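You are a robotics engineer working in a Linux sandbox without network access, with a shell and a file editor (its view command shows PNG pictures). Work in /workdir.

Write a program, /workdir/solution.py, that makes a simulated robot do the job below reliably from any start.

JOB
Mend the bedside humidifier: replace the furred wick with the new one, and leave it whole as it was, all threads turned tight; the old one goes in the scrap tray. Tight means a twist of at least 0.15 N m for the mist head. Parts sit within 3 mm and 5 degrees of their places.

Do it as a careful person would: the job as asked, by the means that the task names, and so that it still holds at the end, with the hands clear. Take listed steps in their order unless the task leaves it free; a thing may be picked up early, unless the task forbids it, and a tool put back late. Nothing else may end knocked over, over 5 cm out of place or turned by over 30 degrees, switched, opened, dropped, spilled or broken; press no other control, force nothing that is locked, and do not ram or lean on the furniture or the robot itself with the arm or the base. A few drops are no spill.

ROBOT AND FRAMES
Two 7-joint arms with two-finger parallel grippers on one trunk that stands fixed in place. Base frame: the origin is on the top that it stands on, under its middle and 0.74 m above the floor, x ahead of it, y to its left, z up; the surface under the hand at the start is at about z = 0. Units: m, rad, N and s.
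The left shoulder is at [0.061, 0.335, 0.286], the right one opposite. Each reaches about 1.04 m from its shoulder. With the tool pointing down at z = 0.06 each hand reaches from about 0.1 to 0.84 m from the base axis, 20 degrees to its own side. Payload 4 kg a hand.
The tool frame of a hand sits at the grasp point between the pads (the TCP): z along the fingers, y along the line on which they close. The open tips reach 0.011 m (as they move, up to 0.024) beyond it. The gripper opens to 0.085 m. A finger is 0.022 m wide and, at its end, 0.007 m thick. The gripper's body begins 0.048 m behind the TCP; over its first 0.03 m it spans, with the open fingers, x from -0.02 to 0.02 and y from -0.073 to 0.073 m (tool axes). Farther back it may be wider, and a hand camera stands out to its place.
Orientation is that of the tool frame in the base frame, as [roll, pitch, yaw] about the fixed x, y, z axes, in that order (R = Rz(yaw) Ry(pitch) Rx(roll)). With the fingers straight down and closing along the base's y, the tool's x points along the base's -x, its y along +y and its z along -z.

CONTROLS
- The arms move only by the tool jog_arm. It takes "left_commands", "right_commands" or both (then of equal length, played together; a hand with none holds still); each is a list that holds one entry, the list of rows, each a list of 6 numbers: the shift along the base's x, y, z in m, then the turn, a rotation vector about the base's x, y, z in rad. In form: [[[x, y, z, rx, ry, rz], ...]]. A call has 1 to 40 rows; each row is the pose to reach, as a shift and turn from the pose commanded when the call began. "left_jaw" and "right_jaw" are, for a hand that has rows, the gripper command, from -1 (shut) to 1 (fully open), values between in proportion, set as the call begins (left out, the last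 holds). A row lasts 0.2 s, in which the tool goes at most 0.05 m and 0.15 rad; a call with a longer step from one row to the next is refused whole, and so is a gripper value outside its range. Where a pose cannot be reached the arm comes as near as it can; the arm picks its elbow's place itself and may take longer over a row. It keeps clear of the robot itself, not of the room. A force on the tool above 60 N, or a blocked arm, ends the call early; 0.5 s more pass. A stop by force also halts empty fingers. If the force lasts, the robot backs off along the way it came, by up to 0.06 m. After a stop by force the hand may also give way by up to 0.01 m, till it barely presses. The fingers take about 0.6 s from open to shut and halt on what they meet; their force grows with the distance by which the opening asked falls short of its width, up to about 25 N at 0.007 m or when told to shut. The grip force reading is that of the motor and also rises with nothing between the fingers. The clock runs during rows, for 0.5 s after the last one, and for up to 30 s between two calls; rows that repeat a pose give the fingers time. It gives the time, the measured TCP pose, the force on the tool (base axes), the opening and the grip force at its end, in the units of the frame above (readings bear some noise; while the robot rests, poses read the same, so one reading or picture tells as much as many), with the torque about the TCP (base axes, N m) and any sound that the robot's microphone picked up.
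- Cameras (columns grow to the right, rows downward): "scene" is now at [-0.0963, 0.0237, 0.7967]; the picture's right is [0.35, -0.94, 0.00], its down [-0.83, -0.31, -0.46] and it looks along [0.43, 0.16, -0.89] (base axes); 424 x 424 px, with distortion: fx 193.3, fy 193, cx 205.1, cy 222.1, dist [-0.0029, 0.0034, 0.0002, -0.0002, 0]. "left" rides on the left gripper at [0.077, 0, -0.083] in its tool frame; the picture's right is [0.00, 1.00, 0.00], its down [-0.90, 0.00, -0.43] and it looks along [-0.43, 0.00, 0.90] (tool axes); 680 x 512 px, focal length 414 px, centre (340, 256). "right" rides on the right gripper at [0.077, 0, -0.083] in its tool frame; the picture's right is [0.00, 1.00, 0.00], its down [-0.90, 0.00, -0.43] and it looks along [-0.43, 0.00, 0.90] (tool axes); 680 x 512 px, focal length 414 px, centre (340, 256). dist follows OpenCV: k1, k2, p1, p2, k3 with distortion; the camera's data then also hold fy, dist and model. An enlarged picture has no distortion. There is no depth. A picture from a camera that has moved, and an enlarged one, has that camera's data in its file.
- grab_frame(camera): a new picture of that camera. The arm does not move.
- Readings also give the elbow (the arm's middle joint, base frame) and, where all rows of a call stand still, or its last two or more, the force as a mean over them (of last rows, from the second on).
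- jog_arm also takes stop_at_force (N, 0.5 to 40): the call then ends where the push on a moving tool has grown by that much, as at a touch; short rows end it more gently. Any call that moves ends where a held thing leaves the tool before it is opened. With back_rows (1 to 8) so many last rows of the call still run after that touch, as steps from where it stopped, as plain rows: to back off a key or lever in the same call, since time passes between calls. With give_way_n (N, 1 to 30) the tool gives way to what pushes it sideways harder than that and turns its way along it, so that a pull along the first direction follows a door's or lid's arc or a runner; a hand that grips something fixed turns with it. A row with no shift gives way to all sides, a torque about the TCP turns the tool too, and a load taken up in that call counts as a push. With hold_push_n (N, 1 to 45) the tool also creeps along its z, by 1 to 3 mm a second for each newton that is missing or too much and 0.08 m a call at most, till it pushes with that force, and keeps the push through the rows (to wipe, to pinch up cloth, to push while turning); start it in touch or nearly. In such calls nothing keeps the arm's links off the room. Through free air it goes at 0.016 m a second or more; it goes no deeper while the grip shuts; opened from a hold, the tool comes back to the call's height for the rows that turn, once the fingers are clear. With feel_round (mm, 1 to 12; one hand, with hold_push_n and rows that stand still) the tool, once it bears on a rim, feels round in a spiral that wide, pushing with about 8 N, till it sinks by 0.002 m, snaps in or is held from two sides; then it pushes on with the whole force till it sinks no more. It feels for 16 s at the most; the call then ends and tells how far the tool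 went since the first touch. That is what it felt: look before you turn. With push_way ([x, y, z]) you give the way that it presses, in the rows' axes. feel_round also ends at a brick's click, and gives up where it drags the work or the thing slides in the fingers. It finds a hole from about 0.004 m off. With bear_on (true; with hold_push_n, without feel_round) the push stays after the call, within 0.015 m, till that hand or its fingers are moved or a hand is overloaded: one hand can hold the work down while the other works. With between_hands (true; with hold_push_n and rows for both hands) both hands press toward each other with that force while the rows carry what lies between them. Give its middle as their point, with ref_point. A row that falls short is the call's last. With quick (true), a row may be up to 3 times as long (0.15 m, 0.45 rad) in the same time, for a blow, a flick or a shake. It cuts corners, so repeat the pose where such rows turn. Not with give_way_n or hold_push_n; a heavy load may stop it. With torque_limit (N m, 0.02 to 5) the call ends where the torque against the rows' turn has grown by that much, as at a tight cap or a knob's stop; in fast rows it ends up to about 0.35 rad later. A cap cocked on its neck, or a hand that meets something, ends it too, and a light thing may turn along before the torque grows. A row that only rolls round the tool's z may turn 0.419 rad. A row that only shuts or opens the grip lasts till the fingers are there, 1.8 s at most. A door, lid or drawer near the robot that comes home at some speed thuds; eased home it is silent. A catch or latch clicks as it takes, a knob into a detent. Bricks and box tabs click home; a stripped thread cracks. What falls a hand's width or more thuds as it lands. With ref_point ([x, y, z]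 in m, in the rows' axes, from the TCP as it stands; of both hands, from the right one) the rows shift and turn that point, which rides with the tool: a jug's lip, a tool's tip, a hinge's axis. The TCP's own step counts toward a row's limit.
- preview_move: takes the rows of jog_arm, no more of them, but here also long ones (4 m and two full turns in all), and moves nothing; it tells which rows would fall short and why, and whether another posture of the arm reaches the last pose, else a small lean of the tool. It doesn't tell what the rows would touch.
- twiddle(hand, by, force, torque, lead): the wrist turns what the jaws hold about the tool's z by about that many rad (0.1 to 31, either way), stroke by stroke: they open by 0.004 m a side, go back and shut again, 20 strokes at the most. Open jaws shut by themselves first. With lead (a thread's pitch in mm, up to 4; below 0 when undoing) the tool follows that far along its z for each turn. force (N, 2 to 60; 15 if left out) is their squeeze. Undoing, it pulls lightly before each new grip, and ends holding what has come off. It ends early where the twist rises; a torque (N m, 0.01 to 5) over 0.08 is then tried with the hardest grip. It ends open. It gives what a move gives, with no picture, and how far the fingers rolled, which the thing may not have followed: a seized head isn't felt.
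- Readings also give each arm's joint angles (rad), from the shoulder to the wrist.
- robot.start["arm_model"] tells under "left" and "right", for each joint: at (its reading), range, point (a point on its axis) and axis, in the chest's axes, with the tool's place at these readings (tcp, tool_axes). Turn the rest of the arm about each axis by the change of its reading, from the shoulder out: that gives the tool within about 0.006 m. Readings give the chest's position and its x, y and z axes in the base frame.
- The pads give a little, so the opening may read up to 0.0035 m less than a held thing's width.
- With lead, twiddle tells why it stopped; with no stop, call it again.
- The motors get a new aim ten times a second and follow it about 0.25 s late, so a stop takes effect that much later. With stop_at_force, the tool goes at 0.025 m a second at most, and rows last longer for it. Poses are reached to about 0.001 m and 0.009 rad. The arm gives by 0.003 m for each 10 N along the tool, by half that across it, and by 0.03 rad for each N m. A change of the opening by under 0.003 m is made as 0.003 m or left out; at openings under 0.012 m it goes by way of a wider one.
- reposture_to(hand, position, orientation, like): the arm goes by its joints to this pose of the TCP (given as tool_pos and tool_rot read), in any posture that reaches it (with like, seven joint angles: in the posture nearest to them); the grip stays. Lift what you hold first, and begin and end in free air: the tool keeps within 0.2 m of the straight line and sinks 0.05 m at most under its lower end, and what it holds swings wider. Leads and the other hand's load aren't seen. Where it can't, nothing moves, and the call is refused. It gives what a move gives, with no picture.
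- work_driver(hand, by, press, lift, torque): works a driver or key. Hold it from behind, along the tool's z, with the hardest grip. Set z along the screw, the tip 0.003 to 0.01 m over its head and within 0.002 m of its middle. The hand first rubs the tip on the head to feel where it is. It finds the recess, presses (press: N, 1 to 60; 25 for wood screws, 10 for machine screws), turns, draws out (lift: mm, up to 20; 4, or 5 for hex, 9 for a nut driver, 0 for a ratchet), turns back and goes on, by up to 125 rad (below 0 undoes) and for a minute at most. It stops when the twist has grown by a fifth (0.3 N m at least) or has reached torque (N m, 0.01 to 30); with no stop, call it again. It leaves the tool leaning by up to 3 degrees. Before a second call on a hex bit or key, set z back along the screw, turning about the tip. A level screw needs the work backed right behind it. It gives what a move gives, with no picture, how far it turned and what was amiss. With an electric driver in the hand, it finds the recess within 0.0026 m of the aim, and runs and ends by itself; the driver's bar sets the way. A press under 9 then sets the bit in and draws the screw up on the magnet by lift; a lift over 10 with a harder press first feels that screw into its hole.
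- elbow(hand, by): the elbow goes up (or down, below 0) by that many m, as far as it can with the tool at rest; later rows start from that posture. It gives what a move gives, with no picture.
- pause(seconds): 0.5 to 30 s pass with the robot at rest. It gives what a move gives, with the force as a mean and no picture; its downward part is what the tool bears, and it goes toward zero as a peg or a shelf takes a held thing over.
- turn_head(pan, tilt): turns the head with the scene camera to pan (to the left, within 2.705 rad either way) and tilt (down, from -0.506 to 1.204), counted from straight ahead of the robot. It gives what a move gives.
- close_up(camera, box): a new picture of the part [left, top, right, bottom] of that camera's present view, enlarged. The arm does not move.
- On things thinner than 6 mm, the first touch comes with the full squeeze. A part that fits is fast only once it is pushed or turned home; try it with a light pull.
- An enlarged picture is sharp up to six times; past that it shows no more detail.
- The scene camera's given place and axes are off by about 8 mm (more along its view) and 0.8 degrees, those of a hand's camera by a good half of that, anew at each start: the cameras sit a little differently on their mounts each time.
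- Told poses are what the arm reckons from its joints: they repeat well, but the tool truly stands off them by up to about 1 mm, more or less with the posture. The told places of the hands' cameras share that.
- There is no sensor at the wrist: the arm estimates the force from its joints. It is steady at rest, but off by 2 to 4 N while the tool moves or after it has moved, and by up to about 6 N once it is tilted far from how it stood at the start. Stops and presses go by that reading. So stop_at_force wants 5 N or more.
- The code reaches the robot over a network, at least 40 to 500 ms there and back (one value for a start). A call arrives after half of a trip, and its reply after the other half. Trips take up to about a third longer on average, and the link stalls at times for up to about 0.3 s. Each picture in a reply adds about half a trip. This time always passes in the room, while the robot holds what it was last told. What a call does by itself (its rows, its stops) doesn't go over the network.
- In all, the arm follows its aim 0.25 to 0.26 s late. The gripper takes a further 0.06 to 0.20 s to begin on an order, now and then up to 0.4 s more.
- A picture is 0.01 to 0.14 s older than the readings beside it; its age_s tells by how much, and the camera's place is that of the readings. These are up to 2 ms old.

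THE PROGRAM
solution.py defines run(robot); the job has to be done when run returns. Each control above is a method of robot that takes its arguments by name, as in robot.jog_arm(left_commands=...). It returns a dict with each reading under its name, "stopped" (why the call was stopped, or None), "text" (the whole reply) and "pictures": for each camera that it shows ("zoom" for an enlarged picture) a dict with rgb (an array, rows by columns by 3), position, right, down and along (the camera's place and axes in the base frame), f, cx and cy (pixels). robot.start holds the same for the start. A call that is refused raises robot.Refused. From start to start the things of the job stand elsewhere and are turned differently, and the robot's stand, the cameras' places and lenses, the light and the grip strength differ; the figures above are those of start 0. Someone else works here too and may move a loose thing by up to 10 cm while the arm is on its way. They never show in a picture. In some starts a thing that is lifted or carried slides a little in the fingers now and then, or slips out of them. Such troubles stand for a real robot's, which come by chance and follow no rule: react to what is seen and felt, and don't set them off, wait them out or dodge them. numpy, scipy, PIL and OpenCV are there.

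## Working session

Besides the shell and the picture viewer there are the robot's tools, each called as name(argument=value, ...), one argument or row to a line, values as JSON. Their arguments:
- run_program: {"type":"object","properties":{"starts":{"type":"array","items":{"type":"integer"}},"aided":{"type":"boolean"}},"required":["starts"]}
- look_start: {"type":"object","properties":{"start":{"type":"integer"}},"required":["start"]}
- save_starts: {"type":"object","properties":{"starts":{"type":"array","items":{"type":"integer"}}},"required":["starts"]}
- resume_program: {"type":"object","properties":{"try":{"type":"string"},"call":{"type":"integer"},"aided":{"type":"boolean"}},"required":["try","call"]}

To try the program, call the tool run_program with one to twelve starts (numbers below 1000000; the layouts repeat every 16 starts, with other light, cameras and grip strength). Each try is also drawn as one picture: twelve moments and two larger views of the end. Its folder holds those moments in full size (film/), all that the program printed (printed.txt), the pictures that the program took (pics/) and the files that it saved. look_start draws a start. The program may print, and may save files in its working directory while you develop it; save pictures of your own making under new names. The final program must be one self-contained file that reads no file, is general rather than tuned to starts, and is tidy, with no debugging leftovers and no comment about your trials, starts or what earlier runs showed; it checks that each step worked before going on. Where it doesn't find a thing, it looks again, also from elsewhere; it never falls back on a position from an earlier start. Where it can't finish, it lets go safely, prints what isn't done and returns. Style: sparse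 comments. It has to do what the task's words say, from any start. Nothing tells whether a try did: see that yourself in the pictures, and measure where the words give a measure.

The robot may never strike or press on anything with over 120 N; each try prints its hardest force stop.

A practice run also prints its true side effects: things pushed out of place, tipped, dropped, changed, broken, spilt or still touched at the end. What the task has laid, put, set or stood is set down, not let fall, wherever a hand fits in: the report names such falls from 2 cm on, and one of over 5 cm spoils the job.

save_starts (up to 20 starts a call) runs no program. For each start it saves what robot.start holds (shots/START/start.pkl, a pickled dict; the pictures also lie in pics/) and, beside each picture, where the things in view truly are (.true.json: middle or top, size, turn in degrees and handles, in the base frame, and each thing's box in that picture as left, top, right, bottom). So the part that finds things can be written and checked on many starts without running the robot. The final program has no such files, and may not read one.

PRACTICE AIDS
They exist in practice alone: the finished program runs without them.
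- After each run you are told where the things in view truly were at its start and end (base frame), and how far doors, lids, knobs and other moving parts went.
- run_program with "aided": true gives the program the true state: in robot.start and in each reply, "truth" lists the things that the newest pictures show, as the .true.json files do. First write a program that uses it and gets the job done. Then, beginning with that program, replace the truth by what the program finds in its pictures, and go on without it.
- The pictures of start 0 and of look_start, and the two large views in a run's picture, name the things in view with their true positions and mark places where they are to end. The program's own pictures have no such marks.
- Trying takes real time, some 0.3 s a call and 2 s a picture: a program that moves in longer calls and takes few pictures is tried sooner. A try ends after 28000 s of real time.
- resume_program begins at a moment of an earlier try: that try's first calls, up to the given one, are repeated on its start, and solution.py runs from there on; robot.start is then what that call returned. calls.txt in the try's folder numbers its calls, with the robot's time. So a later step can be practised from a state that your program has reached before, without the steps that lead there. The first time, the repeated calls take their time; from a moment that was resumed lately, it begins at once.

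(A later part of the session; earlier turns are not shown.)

```bash
cd /workdir; ls; wc -l src/*; cat build.sh; cat src/a_head.py src/b_shapes.py src/c_view.py
```

```text
__pycache__
build.sh
dev
pics
runs
shots
solution.py
src
start0
summ.py
v
   47 src/a_head.py
  135 src/b_shapes.py
  167 src/c_view.py
  100 src/d_models.py
   87 src/e_search.py
  123 src/f_scene.py
  193 src/g_arms.py
  285 src/h_eyes.py
  110 src/i_plan.py
  340 src/j_job.py
 1587 total
#!/bin/sh
cd /workdir
python - "$1" <<'PY'
import glob,sys
text="\n\n\n".join(open(f).read().strip("\n") for f in sorted(glob.glob('src/[a-y]_*.py')))+"\n"
if sys.argv[1] in ('dev','inj'): text+=open('dev/harness.py').read()
if sys.argv[1]=='inj': text+=open('dev/inject.py').read()
open('solution.py','w').write(text)
PY
python -m py_compile solution.py && wc -l solution.py
"""Replace the humidifier's wick: hood off, mist head off, old wick to the tray, new wick in, and back together."""
import cv2
import numpy as np
from scipy.optimize import least_squares
from scipy.spatial.transform import Rotation

UP = np.array([0.0, 0.0, 1.0])
ASKEW = np.array([0.8, 0.47, 0.37])
OPEN = 0.085
ROOM = 0.018
THREAD_PITCH, THREAD_ANGLE = 2.0, 6 * np.pi
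TIGHT = 0.15
BOARD_TOP = 0.010
TRAY_FLOOR = 0.004
# Width between the pads, and how far down from the part's top the fingers reach.
GRIPS = {"hood": (0.034, 0.019), "mist head": (0.044, 0.025), "old wick": (0.022, 0.0125), "new wick": (0.022, 0.0125)}
# Between which heights over its seat a part first bears on the body; the head rests on top of its thread.
TOUCHES = {"hood": (-0.004, 0.003), "mist head": (0.0025, 0.0095), "new wick": (-0.005, 0.012)}


class Trouble(Exception):
    """A step did not work and may be tried again."""


class Surprise(Exception):
    """A closer look showed that another step is due."""


def unit(v):
    return v / np.maximum(np.linalg.norm(v, axis=-1, keepdims=True), 1e-9)


def wrap(angle):
    return (angle + np.pi) % (2 * np.pi) - np.pi


def heading(angle):
    return np.array([np.cos(angle), np.sin(angle), 0.0])


def tilt_of(axis):
    return float(np.arccos(np.clip(axis[2], -1, 1)))


def grid(*axes):
    return np.stack(np.meshgrid(*axes, indexing="ij"), -1).reshape(-1, len(axes))


# Shapes. A pose is six numbers: a position, then the axis of a round thing or the heading of a flat one.

class Round:
    """A solid of revolution, given by its profile (r, z) and the circles that show as edges."""

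    def __init__(self, profile, rings, colour=None, painted=None):
        self.profile = np.array(profile, float)
        self.r, self.z = self.profile.T
        self.size = float(np.hypot(self.r, self.z - (self.z[0] + self.z[-1]) / 2).max())
        self.span = self.top = float(np.hypot(self.r, self.z).max())
        self.colour = colour
        rim = []
        for r, z in rings:
            count = int(np.clip(r / 0.0012, 18, 40))
            rim += [(r, z, a, 2 * np.pi * r / count) for a in np.linspace(0, 2 * np.pi, count, endpoint=False)]
        r, z, a, length = np.array(rim).T
        self.rim = np.c_[r * np.cos(a), r * np.sin(a), z]
        self.rim_way = np.c_[-np.sin(a), np.cos(a), 0 * a] * length[:, None]
        sides = []
        for low, high in zip(self.profile, self.profile[1:]):
            count = int((high[1] - low[1]) / 0.005)
            sides += [(*(low + (high - low) * (i + 0.5) / count), *((high - low) / count), side)
                      for i in range(count) for side in (-1, 1)]
        self.sides = np.array(sides)
        if colour:
            a, z = grid(np.arange(6) * np.pi / 3, np.linspace(*(painted or (self.z[0], self.z[-1])), 9)[1::2]).T
            r = 0.75 * self.radius(z)
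            self.core = np.c_[r * np.cos(a + 40 * z), r * np.sin(a + 40 * z), z]

    def radius(self, z):
        return np.interp(z, self.z, self.r, left=0.0, right=0.0)

    @staticmethod
    def axes(poses, toward):
        axis = poses[:, 3:]
        first = unit(toward - (toward * axis).sum(-1, keepdims=True) * axis)
        return np.stack([first, np.cross(axis, first), axis], 1)

    def outline(self, poses, eye):
        """Edge points, their tangents scaled by the length they stand for, and which of them the eye can see."""
        axes = self.axes(poses, eye - poses[:, :3])
        eyes = np.einsum("nij,nj->ni", axes, eye - poses[:, :3])
        r, z, dr, dz, side = self.sides.T
        cos = (r + dr / dz * (eyes[:, 2:] - z)) / np.maximum(eyes[:, :1], 1e-6)
        shows = np.abs(cos) < 0.98
        cos = np.clip(cos, -1, 1)
        sin = side * np.sqrt(1 - cos ** 2)
        each = np.ones((len(poses), 1, 1))
        points = np.concatenate([self.rim * each, np.stack([r * cos, r * sin, z + 0 * cos], -1)], 1)
        ways = np.concatenate([self.rim_way * each, np.stack([dr * cos, dr * sin, dz + 0 * cos], -1)], 1)
        shows = np.concatenate([np.ones((len(poses), len(self.rim)), bool), shows], 1)
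        rays = unit(eyes[:, None] - points)
        for step in (0.002, 0.005, 0.011, 0.02, 0.032, 0.046, 0.064):
            if step < 1.5 * self.size:
                probe = points + step * rays
                shows &= np.hypot(probe[..., 0], probe[..., 1]) > self.radius(probe[..., 2]) - 2e-4
        return poses[:, None, :3] + points @ axes, ways @ axes, shows

    def inside(self, poses):
        return poses[:, None, :3] + self.core @ self.axes(poses, ASKEW)

    def hulls(self, pose):
        """Convex point clouds, one for each stretch of the profile."""
        a = np.arange(16) * np.pi / 8
        axes = self.axes(pose[None], ASKEW)[0]
        rings = [pose[:3] + np.c_[r * np.cos(a), r * np.sin(a), z + 0 * a] @ axes for r, z in self.profile]
        return [np.r_[low, high] for low, high in zip(rings, rings[1:])]

    def corners(self, poses):
        i, a = grid(np.arange(len(self.r)), np.arange(8) * np.pi / 4).T
        r, z = self.profile[i.astype(int)].T
        return poses[:, None, :3] + np.c_[r * np.cos(a), r * np.sin(a), z] @ self.axes(poses, UP + 0.01 * ASKEW)

    def skin(self, pose):
        z, share, a = grid(np.linspace(self.z[0], self.z[-1], 8), (0.5, 1), np.arange(16) * np.pi / 8).T
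        r = share * self.radius(z)
        return pose[:3] + np.c_[r * np.cos(a), r * np.sin(a), z] @ self.axes(pose[None], ASKEW)[0]

    def distance(self, pose, points):
        offset = points - pose[:3]
        z = offset @ pose[3:]
        r = np.linalg.norm(offset - z[..., None] * pose[3:], axis=-1)
        gap = np.full(r.shape, np.inf)
        corners = np.r_[[[0, self.z[0]]], self.profile, [[0, self.z[-1]]]]
        for (r0, z0), (dr, dz) in zip(corners, np.diff(corners, axis=0)):
            t = np.clip(((r - r0) * dr + (z - z0) * dz) / (dr * dr + dz * dz + 1e-12), 0, 1)
            gap = np.minimum(gap, np.hypot(r - r0 - t * dr, z - z0 - t * dz))
        return np.where(r < self.radius(z), -gap, gap)

    def depth(self, axis):
        """How far the lowest point lies under the position."""
        up = np.asarray(axis)[..., 2:]
        return (self.r * np.sqrt(np.maximum(1 - up ** 2, 0)) - self.z * up).max(-1)


class Flat:
    """A thing that stays level, given by closed edge loops and by boxes (middle, half size) that it fills."""
    colour = None

    def __init__(self, loops, boxes, step):
        points, ways = [], []
        for loop in map(np.array, loops):
            for start, way in zip(loop, np.roll(loop, -1, 0) - loop):
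                count = max(int(np.linalg.norm(way) / step), 1)
                points += [start + way * (0.06 + 0.88 * (i + 0.5) / count) for i in range(count)]
                ways += [way / count] * count
        self.points, self.ways = np.array(points), np.array(ways)
        self.size = float(np.linalg.norm(self.points, axis=1).max())
        self.boxes = np.array(boxes, float)
        corners = np.abs(self.boxes[:, :3]) + self.boxes[:, 3:]
        self.span, self.top = float(np.linalg.norm(corners, axis=1).max()), float(corners[:, 2].max())

    @staticmethod
    def axes(poses):
        ahead = poses[:, 3:]
        return np.stack([ahead, np.cross(UP, ahead), UP + 0 * ahead], 1)

    def outline(self, poses, eye):
        axes = self.axes(poses)
        return poses[:, None, :3] + self.points @ axes, self.ways @ axes, np.ones((len(poses), len(self.points)), bool)

    def hulls(self, pose):
        corners = grid((-1, 1), (-1, 1), (-1, 1))
        return [pose[:3] + (box[:3] + corners * box[3:]) @ self.axes(pose[None])[0] for box in self.boxes]

    def distance(self, pose, points):
        local = (points - pose[:3]) @ self.axes(pose[None])[0].T
        out = np.abs(local[..., None, :] - self.boxes[:, :3]) - self.boxes[:, 3:]
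        return (np.linalg.norm(np.maximum(out, 0), axis=-1) + np.minimum(out.max(-1), 0)).min(-1)


def rectangle(x, y, z):
    return [(x, y, z), (-x, y, z), (-x, -y, z), (x, -y, z)]


class View:
    """One picture with its camera, its edge fields and a map of what stands in front."""

    def __init__(self, camera, picture, mount):
        self.camera = camera
        self.told = np.array([picture["right"], picture["down"], picture["along"]]), np.array(picture["position"])
        self.f, self.middle = picture["f"], np.array([picture["cx"], picture["cy"]]) - 0.5
        self.mount(mount)
        image = cv2.GaussianBlur(np.asarray(picture["rgb"], np.float32), (0, 0), 0.9)
        self.tone = cv2.transform(np.log(image + 6), np.array([[1, -1, 0], [0, 1, -1], [0, 1, 0]], np.float32))
        self.grounds = np.tile(np.median(self.tone, axis=(0, 1)), (2, 1))
        self.robot = []
        self.cover([])
        level = cv2.GaussianBlur(image, (0, 0), 3) + 20
        mix = np.array([[0.33, 0.34, 0.33], [1.3, -1.3, 0], [0.5, 0.5, -1]], np.float32)
        self.gx, self.gy = (cv2.transform(cv2.Scharr(image, -1, dx, 1 - dx, scale=1 / 32) / level, mix) for dx in (1, 0))
        xx, yy, xy = ((a * b).sum(-1) for a, b in ((self.gx, self.gx), (self.gy, self.gy), (self.gx, self.gy)))
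        self.faint = max(3 * float(np.median(np.sqrt(xx + yy))), 0.02)
        self.grain = np.dstack([xx - yy, 2 * xy]) / (xx + yy + self.faint ** 2)[..., None]
        self.fields = {}

    def mount(self, error):
        """Correct the told camera by a shift and a turn in its own axes."""
        axes, eye = self.told
        self.eye = eye + error[:3] @ axes
        self.axes = Rotation.from_rotvec(error[3:]).as_matrix() @ axes

    def project(self, points):
        local = (points - self.eye) @ self.axes.T
        depth = np.maximum(local[..., 2], 1e-3)
        return self.middle + self.f * local[..., :2] / depth[..., None], depth

    def trace(self, points, ways):
        """Pixels, depths, unit tangents in the picture, and the tangents' foreshortened lengths in metres."""
        pixels, depth = self.project(points)
        along = self.project(points + 0.1 * ways)[0] - pixels
        length = np.linalg.norm(along, axis=-1) + 1e-9
        return pixels, depth, along / length[..., None], 10 * length * depth / self.f

    def on_level(self, pixels, z):
        rays = np.c_[(np.atleast_2d(pixels) - self.middle) / self.f, np.ones(len(np.atleast_2d(pixels)))] @ self.axes
        return self.eye + rays * ((z - self.eye[2]) / np.minimum(rays[:, 2], -1e-3))[:, None]

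    def cover(self, hulls):
        """Note that these hulls and the robot hide what lies behind them."""
        self.front = np.full(self.tone.shape[:2], 9.0, np.float32)
        for pixels, depth in sorted(map(self.project, hulls + self.robot), key=lambda seen: -seen[1].mean()):
            if depth.min() > 0.01:
                corners = cv2.convexHull(np.clip(pixels, -9999, 9999).astype(np.int32))
                cv2.fillConvexPoly(self.front, corners, float(depth.mean()))

    def sample(self, image, pixels):
        limit = np.array(image.shape[1::-1]) - 1
        index = np.clip(pixels + 0.5, 0, limit).astype(np.int32)
        return image[index[..., 1], index[..., 0]]

    def sees(self, pixels, depth):
        framed = ((pixels > 2) & (pixels < np.array(self.front.shape[::-1]) - 3)).all(-1)
        return framed & (self.sample(self.front, pixels) > depth)

    def field(self, spread):
        """Edge directions, smeared over so many pixels."""
        spread = round(max(spread, 0.5) * 2) / 2
        if spread not in self.fields:
            field = cv2.GaussianBlur(self.grain, (0, 0), spread) * np.hypot(1, spread / 1.7)
            self.fields[spread] = field / np.maximum(np.linalg.norm(field, axis=-1, keepdims=True), 1)
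        return self.fields[spread]

    def likeness(self, colour):
        """How much each pixel looks like this colour (0 to 1), judged against the board's wood."""
        if colour not in self.fields:
            red, yellow, light = np.moveaxis(self.tone - self.grounds[0], -1, 0)
            if colour == "green":
                tests = (-0.06 - red) / 0.04, (yellow + 0.13) / 0.05
            elif colour == "red":
                tests = (red - 0.28) / 0.1, (red - 0.8 * yellow) / 0.1
            else:
                tests = [(np.abs(self.tone - ground) / [0.06, 0.06, 0.15]).max(-1) - 0.5 for ground in self.grounds]
                if colour == "brown":
                    tests += (yellow - 0.05) / 0.08, (red - 0.02) / 0.06, (0.36 - red) / 0.08, (0.05 - light) / 0.2
                else:
                    tests += (0.12 - yellow) / 0.06, (red + 0.16) / 0.04, (0.12 - red) / 0.05, (light + 1.7) / 0.4
            self.fields[colour] = np.clip(np.min(tests, axis=0), 0, 1)
        return self.fields[colour]


def support(shape, poses, views, spread):
    """How well edges follow the outline at each pose (0 to 1), and the share of it that is in sight."""
    found, seen, whole = np.zeros((3, len(poses)))
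    for view in views:
        field = view.field(spread * view.f / np.median(view.project(poses[:, :3])[1]))
        for i in range(0, len(poses), 1000):
            points, ways, shows = shape.outline(poses[i:i + 1000], view.eye)
            pixels, depth, way, length = view.trace(points, ways)
            grain = view.sample(field, pixels)
            match = grain[..., 0] * (way[..., 1] ** 2 - way[..., 0] ** 2) - 2 * grain[..., 1] * way[..., 0] * way[..., 1]
            weight = length * shows * view.sees(pixels, depth)
            found[i:i + 1000] += (match * weight).sum(1)
            seen[i:i + 1000] += weight.sum(1)
            whole[i:i + 1000] += (length * shows).sum(1)
    return found / (np.maximum(seen, 0.35 * whole) + 0.015), seen / (whole + 1e-9)


def moved(pose, change):
    change = np.asarray(change)
    axis = Rotation.from_rotvec(change[..., 3:]).apply(np.array(pose[..., 3:]))
    return np.concatenate([pose[..., :3] + change[..., :3], axis], -1)


def match_edges(shape, pose, view, reach):
    """For the outline's points, the best edge within reach along their normals."""
    points, ways, shows = (item[0] for item in shape.outline(pose[None], view.eye))
    pixels, depth, way, length = view.trace(points, ways)
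    keep = shows & view.sees(pixels, depth)
    if keep.sum() < 4:
        return None
    points, pixels, depth, way, length = (item[keep] for item in (points, pixels, depth, way, length))
    normal = way[:, ::-1] * [1, -1]
    span = max(reach * view.f / np.median(depth), 1.5)
    steps = np.arange(-int(2 * span) - 1, int(2 * span) + 2) / 2
    slope = 0
    for aside in (-1.5, 0, 1.5):
        where = (pixels[:, None] + aside * way[:, None] + steps[:, None] * normal[:, None]).astype(np.float32)
        gx, gy = (cv2.remap(g, where, None, cv2.INTER_LINEAR) for g in (view.gx, view.gy))
        slope = slope + (gx * normal[:, :1, None] + gy * normal[:, 1:, None]) / 3
    slope = np.linalg.norm(slope, axis=-1)
    before, here, after = slope[:, :-2], slope[:, 1:-1], slope[:, 2:]
    merit = (here >= before) * (here > after) * here / (here + 2 * view.faint) * np.exp(-(steps[1:-1] / span) ** 2)
    best = np.arange(len(points)), merit.argmax(1)
    before, here, after = before[best], here[best], after[best]
    shift = steps[1:-1][best[1]] + np.clip(0.25 * (after - before) / np.maximum(2 * here - before - after, 1e-9), -0.3, 0.3)
    weight = (merit[best] > 0) * here ** 2 / (here ** 2 + view.faint ** 2) * np.minimum(length / 0.004, 1)
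    return points - pose[:3], pixels + shift[:, None] * normal, normal, depth / view.f, np.sqrt(weight)


def adjust(things, views, reaches, mounts=None, loose=()):
    """Fit things (shape, pose, freedoms) and the mounts of the loose cameras (name: doubts) to the edges."""
    sizes = [len(freedoms) for _, _, freedoms in things] + [6] * len(loose)

    def apply(x):
        parts = np.split(x, np.cumsum(sizes)[:-1])
        for name, part in zip(loose, parts[len(things):]):
            mounts[name] = part * loose[name]
        for view in views:
            if view.camera in loose:
                view.mount(mounts[view.camera])
        return [part @ freedoms for part, (_, _, freedoms) in zip(parts, things)]

    def misses(x):
        changes = apply(x)
        out = [x * 0.7]
        for i, view, turn, (arms, goals, normals, scale, weight) in matches:
            spin = Rotation.from_rotvec(changes[i][3:]).as_matrix() @ turn.T
            pixels = view.project(things[i][1][:3] + changes[i][:3] + arms @ spin.T)[0]
            miss = ((pixels - goals) * normals).sum(1) / np.maximum(0.3 * reach / scale, 0.5)
            out.append(weight * np.sign(miss) * np.sqrt(np.log1p(miss ** 2)))
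        return np.concatenate(out)

    x = np.concatenate([np.zeros(sum(sizes[:len(things)]))] + [mounts[name] / loose[name] for name in loose])
    for reach in reaches:
        matches = [(i, view, Rotation.from_rotvec(change[3:]).as_matrix(), found)
                   for i, ((shape, pose, _), change) in enumerate(zip(things, apply(x))) for view in views
                   for found in [match_edges(shape, moved(pose, change), view, reach)] if found]
        x = least_squares(misses, x, max_nfev=8).x
    return [moved(pose, change) for (_, pose, _), change in zip(things, apply(x))]
```

```bash
cd /workdir; cat src/d_models.py src/e_search.py
```

```text
def turned(profile, marks=(), colour=None, painted=None):
    return Round(profile, list(profile) + list(marks), colour, painted)


def raised(points, by):
    return [(r, z + by) for r, z in points]


HOOD_PROFILE = [(0.056, -0.041), (0.056, -0.011), (0.017, 0.019), (0.017, 0.041)]
HOOD_MARKS = [(0.0107, 0.041)]
HEAD_PROFILE = [(0.022, -0.017), (0.022, 0.017)]
HEAD_MARKS = [(0.006, 0.017)]
WICK_PROFILE = [(0.011, -0.042), (0.011, 0.042)]
SEATS = {"hood": 0.109, "mist head": 0.095, "old wick": 0.065, "new wick": 0.065}
RESTS = {name: np.array([0, 2.2] if name == "hood" else [0, np.pi / 2, np.pi]) for name in SEATS}
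SHAPES = {"hood": turned(HOOD_PROFILE, HOOD_MARKS, "green", (-0.041, 0.012)),
          "mist head": turned(HEAD_PROFILE, HEAD_MARKS + [(0.016, -0.017)], "red"),
          "old wick": turned(WICK_PROFILE, colour="brown"),
          "new wick": turned(WICK_PROFILE, colour="white")}
# What shows of a wick that sits in the neck.
STUBS = {name: Round([(0.011, 0.028), WICK_PROFILE[1]], WICK_PROFILE[1:], SHAPES[name].colour)
         for name in ("old wick", "new wick")}


def body_shape(top):
    """The body, from its foot, with the named part uppermost on it."""
    tank = [(0.056, 0.002), (0.056, 0.067)]
    shoulder = tank + [(0.052, 0.068), (0.052, 0.075), (0.016, 0.076)]
    neck = shoulder + [(0.016, 0.092)]
    edges = tank + [(0.051, 0.076)]
    if top == "hood":
        above = raised(HOOD_PROFILE, SEATS[top])
        return Round(tank[:1] + above, tank[:1] + above + raised(HOOD_MARKS, SEATS[top]), "green", (0.07, 0.12))
    if top == "mist head":
        above = raised(HEAD_PROFILE, SEATS[top])
        return Round(shoulder + above, edges + above + raised(HEAD_MARKS, SEATS[top]))
    if top:
        return Round(neck + [(0.011, 0.0921), (0.011, 0.107)], edges + neck[-2:] + [(0.011, 0.107)])
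    return Round(neck, edges + neck[-2:] + [(0.0125, 0.092)])


BODIES = {top: body_shape(top) for top in (None, *SHAPES)}
SOCKET = turned([(0.018, 0.0), (0.018, 0.022)], [(0.012, 0.022)])
BOARD = Flat([rectangle(0.28, 0.15, BOARD_TOP)], [(0, 0, 0.005, 0.28, 0.15, 0.005)], 0.025)
TRAY = Flat([rectangle(0.0635, 0.0535, 0.025)],
            [(0, 0, 0.002, 0.065, 0.055, 0.002)]
            + [(side * 0.0635, 0, 0.0125, 0.0015, 0.055, 0.0125) for side in (-1, 1)]
            + [(0, side * 0.0535, 0.0125, 0.065, 0.0015, 0.0125) for side in (-1, 1)], 0.008)
LEAFLET = Flat([[(0.21, -0.093, 0.002), (-0.21, -0.093, 0.002), (-0.21, 0.05, 0.265), (0.21, 0.05, 0.265)]],
               [(0, 0.011 * i, 0.022 + 0.044 * i, 0.21, 0.096 - 0.013 * i, 0.022) for i in range(6)], 0.025)
MAST = Flat([rectangle(0.065, 0.05, 0.1)], [(0, 0, 0.05, 0.065, 0.05, 0.05), (-0.04, 0, 0.22, 0.05, 0.035, 0.12)], 0.1)
FURNITURE = {"board": BOARD, "tray": TRAY, "leaflet": LEAFLET, "mast": MAST, "socket 1": SOCKET, "socket 2": SOCKET}


def fingertip(width):
    """How far the fingers reach beyond the tool's point at this opening."""
    return np.sqrt(0.057 ** 2 - (width / 2 - 0.0063) ** 2) - 0.033


def hand_boxes(width):
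    """The hand as boxes (low corner, high corner) in the tool's axes; the fingers come first."""
    tip, gap = fingertip(width), width / 2
    finger = [((-0.011, gap, tip - 0.038), (0.011, gap + 0.007, tip)),
              ((-0.008, gap + 0.007, tip - 0.04), (0.008, gap + 0.014, tip - 0.008)),
              ((-0.014, gap, tip - 0.06), (0.014, gap + 0.028, tip - 0.038)),
              ((-0.02, gap * 0.6, -0.078), (0.02, max(gap + 0.031, 0.063), tip - 0.056))]
    rest = [((-0.02, -0.04, -0.08), (0.02, 0.04, -0.048)), ((-0.038, -0.042, -0.24), (0.038, 0.042, -0.08)),
            ((0.035, -0.02, -0.11), (0.1, 0.02, -0.068)), ((0.03, -0.045, -0.165), (0.08, 0.045, -0.115)),
            ((-0.056, -0.018, -0.115), (-0.03, 0.018, -0.07)), ((-0.055, -0.055, -0.37), (0.055, 0.055, -0.24))]
    return np.r_[finger, np.array(finger) * [1, -1, 1], rest]


def hand_cloud(width):
    points = []
    for low, high in hand_boxes(width):
        step = 0.008 if high[2] > -0.02 else 0.022 if high[2] > -0.2 else 0.045
        share = grid(*(np.linspace(0, 1, int(np.ceil(abs(side) / step)) + 1) for side in high - low))
        points.append(low + share[((share == 0) | (share == 1)).any(1)] * (high - low))
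    return np.concatenate(points)


def tool_axes(stances):
    """A stance is the tool's point, the bearing of its camera side, and its pitch (camera down is positive)."""
    c, s = np.cos(stances[..., 3]), np.sin(stances[..., 3])
    cp, sp = np.cos(stances[..., 4]), np.sin(stances[..., 4])
    return np.stack([np.stack(row, -1) for row in ((c * cp, s * cp, -sp), (s, -c, 0 * c), (-c * sp, -s * sp, -cp))], -2)


def way_in(name, stances):
    """From where the hand comes down on a part, per unit of height; a fallen hood's skirt overhangs its chimney."""
    along = tool_axes(stances)[..., 2, :]
    return along / along[..., 2:] if name == "hood" else UP + 0 * along


def before_grasp(name, stances):
    """Where the hand waits and looks before it comes down on a part."""
    stances = np.array(stances)
    stances[..., :3] += np.maximum(0.05, 0.135 - stances[..., 2:3]) * way_in(name, stances)
    return stances

# Freedoms: rows of shift and turn, each as large as the doubt about it.
SLIDE = np.diag([0.02, 0.02, 0, 0, 0, 0])[:2]
SWIVEL = np.diag([0.02, 0.02, 0, 0, 0, 0.2])[[0, 1, 5]]
FREE = np.diag([0.02, 0.02, 0.005, 0.2, 0.2, 0.2])
SEATED = np.diag([0.001, 0.001, 0.004, 0, 0, 0])[:3]
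FINE = (0.003, 0.002, 0.0012)
DOUBTS = {"hand": np.repeat([0.004, 0.008], 3), "scene": np.array([0.008, 0.008, 0.012, 0.014, 0.014, 0.014])}


def rate(shape, poses, views, spread):
    merit = support(shape, poses, views, spread)[0]
    if shape.colour:
        points = shape.inside(poses)
        alike, seen = 0.25, 0.5
        for view in views:
            pixels, depth = view.project(points)
            shows = view.sees(pixels, depth - 0.01)
            alike = alike + (view.sample(view.likeness(shape.colour), pixels) * shows).sum(1)
            seen = seen + shows.sum(1)
        merit = merit - 0.6 * (1 - alike / seen)
    return merit


def search(shape, guesses, views, freedoms, spread, starts=10, doubt=lambda poses: 0):
    """Climb from the best few guesses to the pose that the pictures bear out most; gives it with its merit."""
    merit = rate(shape, guesses, views, spread) - doubt(guesses)
    poses = []
    while len(poses) < starts and np.isfinite(merit.max()):
        poses.append(guesses[merit.argmax()])
        gap = np.linalg.norm((guesses - poses[-1]) * np.repeat([1, shape.size], 3), axis=1)
        merit[gap < 3 * spread] = -np.inf
    poses = np.array(poses)
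    dice = np.random.default_rng(0)
    while spread > 0.0009:
        limit = np.repeat([spread, spread / shape.size], 3)
        steps = freedoms / np.maximum(np.linalg.norm(freedoms / limit, axis=1, keepdims=True), 1)
        throws = dice.normal(size=(len(poses), 12 * len(steps), len(steps))) * 0.7
        throws[:, 0] = 0
        tries = moved(np.repeat(poses, throws.shape[1], 0), throws.reshape(-1, len(steps)) @ steps)
        merit = (rate(shape, tries, views, spread) - doubt(tries)).reshape(throws.shape[:2])
        poses = tries.reshape(*merit.shape, 6)[np.arange(len(poses)), merit.argmax(1)]
        poses = poses[np.argsort(-merit.max(1))[:max(2 * len(poses) // 3, min(len(poses), 3))]]
        spread *= 0.6
    poses = np.array([poses[0]] + [adjust([(shape, pose, freedoms)], views, FINE)[0] for pose in poses[:3]])
    merit = rate(shape, poses, views, 0.0005) - doubt(poses)
    merit[0] -= 0.05
    return poses[merit.argmax()], float(merit.max())


def around(pose, radius, step, turns=(0.0,)):
    offsets = np.arange(-int(radius / step), int(radius / step) + 1) * step
    x, y, turn = grid(offsets, offsets, turns).T
    change = np.c_[x, y, 0 * x, 0 * x, 0 * x, turn][np.hypot(x, y) <= radius * 1.05]
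    return moved(np.tile(pose, (len(change), 1)), change)


def all_axes(name):
    """The ways in which a fallen part may point."""
    tilts = {"hood": (0, 0.45, 0.9, 1.5, 2.2), "mist head": (0, 0.6, np.pi / 2, 2.5, np.pi)}.get(name, (0, 0.6, 1.2, np.pi / 2))
    return np.array([np.sin(tilt) * heading(a) + np.cos(tilt) * UP for tilt in tilts
                     for a in np.linspace(0, 2 * np.pi, 1 + int(22 * np.sin(tilt)), endpoint=False)])


def hints(view, colour, wanted, count=8):
    """Pixels where something of this colour shows, among those that the test on table points wants."""
    rows, columns = view.front.shape
    pixels = grid(np.arange(0, rows, 2), np.arange(0, columns, 2))[:, ::-1]
    points = view.on_level(pixels, 0.03)
    keep = (wanted(points) & view.sees(pixels, 8.0)).reshape(-1, (columns + 1) // 2)
    if not keep.any():
        return []
    scale = view.f / np.median(view.project(points[keep.ravel()])[1]) / 2
    hint = view.likeness(colour)[::2, ::2]
    if colour in ("white", "brown"):
        blue = (view.tone[..., 2] - view.tone[..., 1])[::2, ::2]
        narrow, wide = (cv2.getStructuringElement(cv2.MORPH_ELLIPSE, (2 * int(r * scale) + 1,) * 2) for r in (0.006, 0.024))
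        blue = cv2.morphologyEx(blue if colour == "white" else -blue, cv2.MORPH_OPEN, narrow)
        hint = hint * np.minimum(cv2.morphologyEx(blue, cv2.MORPH_TOPHAT, wide), 0.6)
    hint = cv2.GaussianBlur((hint * keep).astype(np.float32), (0, 0), (0.025 if colour == "green" else 0.006) * scale)
    found = []
    while len(found) < count and hint.max() > 0.05:
        row, column = np.unravel_index(hint.argmax(), hint.shape)
        found.append((2 * column, 2 * row))
        cv2.circle(hint, (int(column), int(row)), int((0.06 if colour == "green" else 0.035) * scale) + 1, 0, -1)
    return found
```

```bash
cd /workdir; cat src/f_scene.py src/g_arms.py
```

```text
class Scene:
    """Where things are believed to be."""

    def __init__(self):
        self.poses = {"mast": np.array([0.0, 0, 0, 1, 0, 0])}
        self.fitted = {name: SEATS[name] for name in ("old wick", "mist head", "hood")}
        self.last_seen = {}
        self.mistaken = []

    def shape(self, name):
        if name == "body":
            return BODIES[max(self.fitted, key=SEATS.get, default=None)]
        return SHAPES.get(name) or FURNITURE[name]

    def seat(self, name):
        return np.r_[self.poses["body"][:3] + self.fitted.get(name, SEATS[name]) * UP, UP]

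    def where(self, name):
        return self.seat(name) if name in self.fitted else self.poses.get(name)

    def forget(self, name):
        self.fitted.pop(name, None)
        self.poses.pop(name, None)

    def lose(self, name, pose):
        self.last_seen[name] = pose
        self.forget(name)

    def distrust(self, name, pose):
        """A penalty for finding a part where it was sought in vain before."""
        return 0.25 * sum(other == name and np.linalg.norm((place - pose)[:2]) < 0.04 for other, place in self.mistaken)

    def without(self, name):
        scene = Scene()
        scene.poses, scene.fitted = dict(self.poses), dict(self.fitted)
        scene.forget(name)
        return scene

    def local(self, name, points):
        return (points - self.poses[name][:3]) @ Flat.axes(self.poses[name][None])[0].T

    def inset(self, name, points):
        """How far the points lie inside the outline of the board or the tray."""
        return (FURNITURE[name].boxes[0, 3:5] - np.abs(self.local(name, points)[..., :2])).min(-1)

    def floor(self, points):
        level = BOARD_TOP * (self.inset("board", points) > 0)
        return level + (TRAY_FLOOR * (self.inset("tray", points) > 0) if "tray" in self.poses else 0)

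    def hulls(self, skip):
        return [hull for name, pose in self.poses.items() if name not in (*skip, "board", "tray")
                for hull in self.shape(name).hulls(pose)]

    def gaps(self, points, skip=(), most=0.05):
        """The distance from each point to the nearest thing, up to a limit."""
        gap = np.full(points.shape[:-1], most) if "table" in skip else np.minimum(points[..., 2], most)
        for name, pose in self.poses.items():
            if name not in skip:
                shape = self.shape(name)
                near = (np.abs(points - pose[:3]) < shape.span + most).all(-1) & (points[..., 2] < pose[2] + shape.top + most)
                gap[near] = np.minimum(gap[near], shape.distance(pose, points[near]))
        return gap

    def clearance(self, stances, cloud, skip=(), shifts=(0.0,)):
        """The least gap round a cloud of points that rides with the tool, at each stance and so far from it."""
        points = cloud @ tool_axes(stances)
        return np.min([self.gaps(points + (stances[:, :3] + shift)[:, None], skip).min(1) for shift in shifts], axis=0)

    def doubt(self, name, poses):
        """A penalty for poses that float, reach into other things, or lean on nothing."""
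        shape = SHAPES[name]
        points = shape.corners(poses) if name == "hood" else np.concatenate([shape.corners(poses), shape.inside(poses)], 1)
        beside = self.gaps(points, (name, "table", "board"), 0.02).min(1)
        gap = np.minimum(beside, (points[..., 2] - BOARD_TOP * (self.inset("board", points) > 0.005)).min(1))
        lean = np.abs(np.arccos(np.clip(poses[:, 5:], -1, 1)) - RESTS[name]).min(1)
        lean = np.clip(0.5 * (lean - 0.08), 0, np.where(beside < 0.008, 0.1, 0.22))
        return np.minimum(25 * np.maximum(np.abs(gap - 0.002) - 0.007, 0), 0.5) + lean

    def rest(self, name, pose):
        """The nearest pose in which the part rests on the floor."""
        tilt = RESTS[name][np.abs(RESTS[name] - tilt_of(pose[3:])).argmin()]
        axis = np.sin(tilt) * unit(pose[3:] * [1, 1, 0]) + np.cos(tilt) * UP
        height = self.floor(pose[None, :3])[0] + SHAPES[name].depth(axis) + 0.001 * (name in STUBS and tilt == 0)
        return np.r_[pose[:2], height, axis]

    def stands(self, name):
        """Whether the part stands upright on the board or the table, free of the body."""
        pose, shape = self.poses.get(name), SHAPES[name]
        return (pose is not None and tilt_of(pose[3:]) < 0.12 and pose[2] + shape.z[0] < BOARD_TOP + 0.008
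                and np.linalg.norm((pose - self.poses["body"])[:2]) > 0.054 + shape.r.max())

    def scrapped(self):
        pose = self.poses.get("old wick")
        if pose is None or "tray" not in self.poses:
            return False
        ends = pose[:3] + np.outer((-0.04, 0.04), pose[3:])
        return self.inset("tray", ends).min() > 0.002 and pose[2] < self.poses["tray"][2] + 0.025

    def spots(self, name, count=10):
        """Good places on the board to set a part down: x, y, height and cost."""
        radius, board, body = SHAPES[name].r.max(), self.poses["board"], self.poses["body"]
        local = grid(np.arange(-0.27, 0.271, 0.01), np.arange(-0.14, 0.141, 0.01), [BOARD_TOP])
        points = board[:3] + local @ Flat.axes(board[None])[0]
        gap = self.gaps(points + 0.018 * UP, ("table", "board", name), 0.14) - radius
        good = (self.inset("board", points) > radius + 0.005) & (self.inset("tray", points) < 0) & (gap > 0.01)
        cost = 3 * np.linalg.norm(points - body[:3], axis=1)
        cost += 25 * np.maximum(0.045 - gap, 0) + 10 * np.maximum(radius + 0.03 - self.inset("board", points), 0)
        cost += 8 * np.maximum(0.2 - np.linalg.norm(points, axis=1), 0)
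        # Keep off the ways of later carries, and away from the loose wick.
        for other in ("new wick", "tray"):
            if other != name and other in self.poses:
                way = body[:2] + np.outer(np.linspace(0, 1, 12), self.poses[other][:2] - body[:2])
                cost += 15 * np.maximum(radius + 0.05 - np.linalg.norm(points[:, None, :2] - way, axis=-1).min(1), 0)
        cost[~good] = np.inf
        found = []
        while len(found) < count and np.isfinite(cost.min()):
            found.append(np.r_[points[cost.argmin()], cost.min()])
            cost[np.linalg.norm(points - found[-1][:3], axis=1) < 0.03] = np.inf
        if not found:
            raise Trouble("no free place on the board")
        return np.array(found)


class Arms:
    """Moves one hand at a time; the other stays parked."""

    def __init__(self, robot, scene):
        self.robot, self.scene, self.now = robot, scene, robot.start
        self.shoulders = {side: np.array(robot.start["arm_model"][side]["point"][1]) + robot.start["chest position"]
                          for side in ("left", "right")}
        self.side = "left"
        self.load = None
        self.held = None

    def call(self, control, **arguments):
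        try:
            self.now = getattr(self.robot, control)(**arguments)
        except self.robot.Refused as refusal:
            raise Trouble(f"{control} was refused: {refusal}") from None
        return self.now["stopped"] or ""

    def read(self, what, side=None):
        return np.array(self.now[f"{side or self.side}_{what}"])

    def axes(self, side=None):
        return Rotation.from_euler("xyz", self.read("tool_rot", side)).as_matrix().T

    def stance(self):
        x, y, z = self.axes()
        stance = np.r_[self.read("tool_pos"), np.arctan2(y[0], -y[1]), np.arctan2(-x[2], -z[2])]
        wound = self.bearing(stance) - np.sign(self.shoulders[self.side][1]) * self.read("joint angles")[6]
        stance[3] = wound + wrap(stance[3] - wound)
        return stance

    def stretch(self, stances):
        return stances[..., :3] - 0.31 * tool_axes(stances)[..., 2, :] - self.shoulders[self.side]

    def bearing(self, stances):
        reach = self.stretch(stances)
        return np.arctan2(reach[..., 1], reach[..., 0])

    def unwound(self, stances):
        """The same stances, with the turn counted from the wrist's middle position."""
        stances, bearing = np.array(stances, float), self.bearing(stances)
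        stances[..., 3] = bearing + wrap(stances[..., 3] - bearing)
        return stances

    def strain(self, stances):
        """A cost for how near the stances bring the joints to their ends."""
        reach = self.stretch(stances)
        length = np.linalg.norm(reach, axis=-1, keepdims=True)
        way = reach / length
        along = (length ** 2 + 0.42 ** 2 - 0.314 ** 2) / (2 * length)
        elbow = along * way + np.sqrt(np.maximum(0.42 ** 2 - along ** 2, 0)) * unit(UP - way * way[..., 2:])
        forearm, (x, y, z) = unit(reach - elbow), np.moveaxis(tool_axes(stances), -2, 0)
        bend, hinge = np.arccos(np.clip((forearm * z).sum(-1), -1, 1)), unit(np.cross(forearm, z))
        roll = np.arccos(np.clip((hinge * unit(np.cross(UP, way))).sum(-1), -1, 1))
        twist = np.maximum(np.abs(wrap(stances[..., 3] - self.bearing(stances))), np.arccos(np.clip(-(hinge * y).sum(-1), -1, 1)))
        length = length[..., 0]
        aside = np.hypot(reach[..., 0], reach[..., 1])
        cost = 0.15 * twist ** 2 + 15 * np.maximum(np.abs(length - 0.48) - 0.17, 0) + 8 * np.maximum(0.2 - aside, 0)
        cost += 4 * np.maximum(np.abs(bend - 1.15) - 0.65, 0) + 4 * np.maximum(roll - 1.6, 0)
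        return np.where((np.abs(length - 0.488) < 0.24) & (np.abs(bend - 1.1) < 0.92) & (twist < 2.5), cost, np.inf)

    def hulls(self):
        cube, share = grid((-1, 1), (-1, 1), (-1, 1)), grid((0, 1), (0, 1), (0, 1))
        hulls = []
        for side, shoulder in self.shoulders.items():
            point, axes = self.read("tool_pos", side), self.axes(side)
            hulls += [point + (low + share * (high - low)) @ axes for low, high in hand_boxes(self.read("width", side))]
            joints = [shoulder * [1, 1, 0], shoulder, self.read("elbow", side), point - 0.31 * axes[2]]
            hulls += [middle + 0.05 * cube for a, b in zip(joints, joints[1:]) for middle in np.linspace(a, b, 7)]
        return hulls

    def carried(self):
        return np.r_[self.read("tool_pos") + self.held[:3] @ self.axes(), self.held[3:] @ self.axes()]

    def hold(self, name, pose):
        self.load = name
        self.held = np.r_[self.axes() @ (pose[:3] - self.read("tool_pos")), self.axes() @ pose[3:]]

    def rows(self, stances):
        turns = Rotation.from_matrix(np.swapaxes(tool_axes(stances), 1, 2) @ self.axes()).as_rotvec()
        for before, turn in zip(turns, turns[1:]):
            if np.linalg.norm(turn - before) > np.pi:
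                turn -= 2 * np.pi * unit(turn)
        return {f"{self.side}_commands": [np.c_[stances[:, :3] - self.read("tool_pos"), turns].tolist()]}

    def reaches(self, path):
        legs = list(zip([self.stance(), *path], path))
        for coarse in (1, 2, 4):
            stances = np.concatenate([between(a, b, 0.1 * coarse, 0.4 * coarse)[1:] for a, b in legs])
            if len(stances) <= 40:
                break
        try:
            return "fall short" not in self.robot.preview_move(**self.rows(stances))["text"]
        except self.robot.Refused:
            return False

    def play(self, stances, width=None, **options):
        if width is not None:
            options[f"{self.side}_jaw"] = float(np.clip(width / 0.0425 - 1, -1, 1))
        most = 40 if np.ptp(stances[:, 3:], axis=0).sum() < 2.6 else 18
        for piece in np.array_split(stances, 1 + (len(stances) - 1) // most):
            stopped = self.call("jog_arm", **self.rows(piece), **options)
            if self.load and ("left the tool" in stopped or self.read("width") < GRIPS[self.load][0] - 0.008):
                name, pose, self.load = self.load, self.carried(), None
                self.scene.lose(name, pose)
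                raise Trouble(f"the {name} slipped out")
            if stopped:
                break
        return stopped

    def follow(self, path, width=None, pace=1.0):
        """Go through the stances, easing into each."""
        legs = [between(a, b, 0.03 * pace, 0.095, ease=True)[1:] for a, b in zip([self.stance(), *path], path)]
        stopped = self.play(np.concatenate([np.r_[leg, leg[-1:]] for leg in legs]), width)
        miss = self.stance() - path[-1]
        if np.linalg.norm(miss[:3]) > 0.005 or np.abs(wrap(miss[3:])).max() > 0.04:
            raise Trouble(f"the arm did not get where it was sent ({stopped})")

    def lower(self, goal, force, way=UP):
        """Go down until something holds the hand up; gives the height left over the goal."""
        for _ in range(4):
            left = self.stance()[2] - goal[2]
            start, close = goal + np.outer((left, min(left, 0.015)), np.r_[way, 0, 0])
            rows = np.r_[[start], between(start, close, 0.005, 1), between(close, goal, 0.0025, 1)[1:], [goal]]
            if not self.play(rows, stop_at_force=force) or not goal[2] + 0.008 < self.stance()[2] < start[2] - 0.003:
                break
        return self.stance()[2] - goal[2]

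    def twist(self, angle):
        """Turn about the upright while pressing down; gives the twist that the hand bears after it."""
        rows = [[0, 0, 0, 0, 0, turn] for turn in np.linspace(0, angle, 2 + int(abs(angle) / 0.05))[1:]]
        self.call("jog_arm", hold_push_n=9, **{f"{self.side}_commands": [rows + rows[-1:] * (1 if angle else 8)]})
        return self.read("wrist_torque")[2]

    def release(self):
        """Let go of the load; gives its pose."""
        pose, width, self.load = self.carried(), GRIPS[self.load][0], None
        self.jaws(width + ROOM)
        return pose

    def rise(self, by, width=None):
        self.follow([self.stance() + [0, 0, by, 0, 0]], width, 0.6)

    def jaws(self, width):
        self.play(np.tile(self.stance(), (5, 1)), width)

    def route(self, start, goal, cloud, margin):
        """Up, across and down, no higher than needed to clear everything."""
        for height in np.arange(max(start[2], goal[2]), 0.46, 0.01):
            first, second = np.r_[start[:2], height, start[3:]], np.r_[goal[:2], height, goal[3:]]
            if self.scene.clearance(between(first, second, 0.02, 0.2), cloud).min() >= margin:
                break
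        return [stance for stance, before in ((first, start), (second, first), (goal, second))
                if np.abs(stance - before).max() > 1e-4] or [goal]

    def way(self, goal, onward=()):
        """A route from here that the arm can follow, with the onward stances too; None if there is none."""
        start, cloud, margin = self.stance(), hand_cloud(OPEN), 0.035
        if self.load:
            cloud, margin = np.r_[hand_cloud(GRIPS[self.load][0]), SHAPES[self.load].skin(self.held)], 0.012
        path = self.route(start, goal, cloud, margin)
        if self.reaches([*path, *onward]):
            return path
        middle = np.r_[0.38, self.shoulders[self.side][1] / 3, 0.27, 0, 0]
        middle[3] = self.bearing(middle)
        path = self.route(start, middle, cloud, margin) + self.route(middle, goal, cloud, margin)
        return path if self.reaches([*path, *onward]) else None

    def park(self):
        """Bring the hand to its own side, out of the scene camera's view, in the arm's plain posture."""
        sign = np.sign(self.shoulders[self.side][1])
        goal = np.array([0.3, 0.56 * sign, 0.4, 0, 0])
        goal[3] = self.bearing(goal)
        if np.linalg.norm((self.stance() - goal)[:3]) > 0.02:
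            path = self.way(goal) if "leaflet" in self.scene.poses else None
            if path:
                self.follow(path, None if self.load else OPEN)
            else:
                self.play(between(self.stance(), self.stance() * [0.94, 1, 0, 1, 1] + [0, 0, 0.42, 0, 0], 0.03, 1))
        if np.linalg.norm((self.stance() - goal)[:3]) < 0.02 and abs(self.read("joint angles")[2]) < 0.3:
            return
        self.call("reposture_to", hand=self.side, position=goal[:3].tolist(),
                  orientation=Rotation.from_matrix(tool_axes(goal).T).as_euler("xyz").tolist(),
                  like=[float(-sign * goal[3]), 0.2, 0, 1.5, 0, 1.45, 0])


def between(start, goal, step, turn, ease=False):
    change = goal - start
    count = int(np.ceil(max(np.linalg.norm(change[:3]) / step, np.linalg.norm(change[3:]) / turn, 1)))
    share = np.linspace(0, 1, count + 1)
    return start + np.outer(share ** 2 * (3 - 2 * share) if ease else share, change)
```

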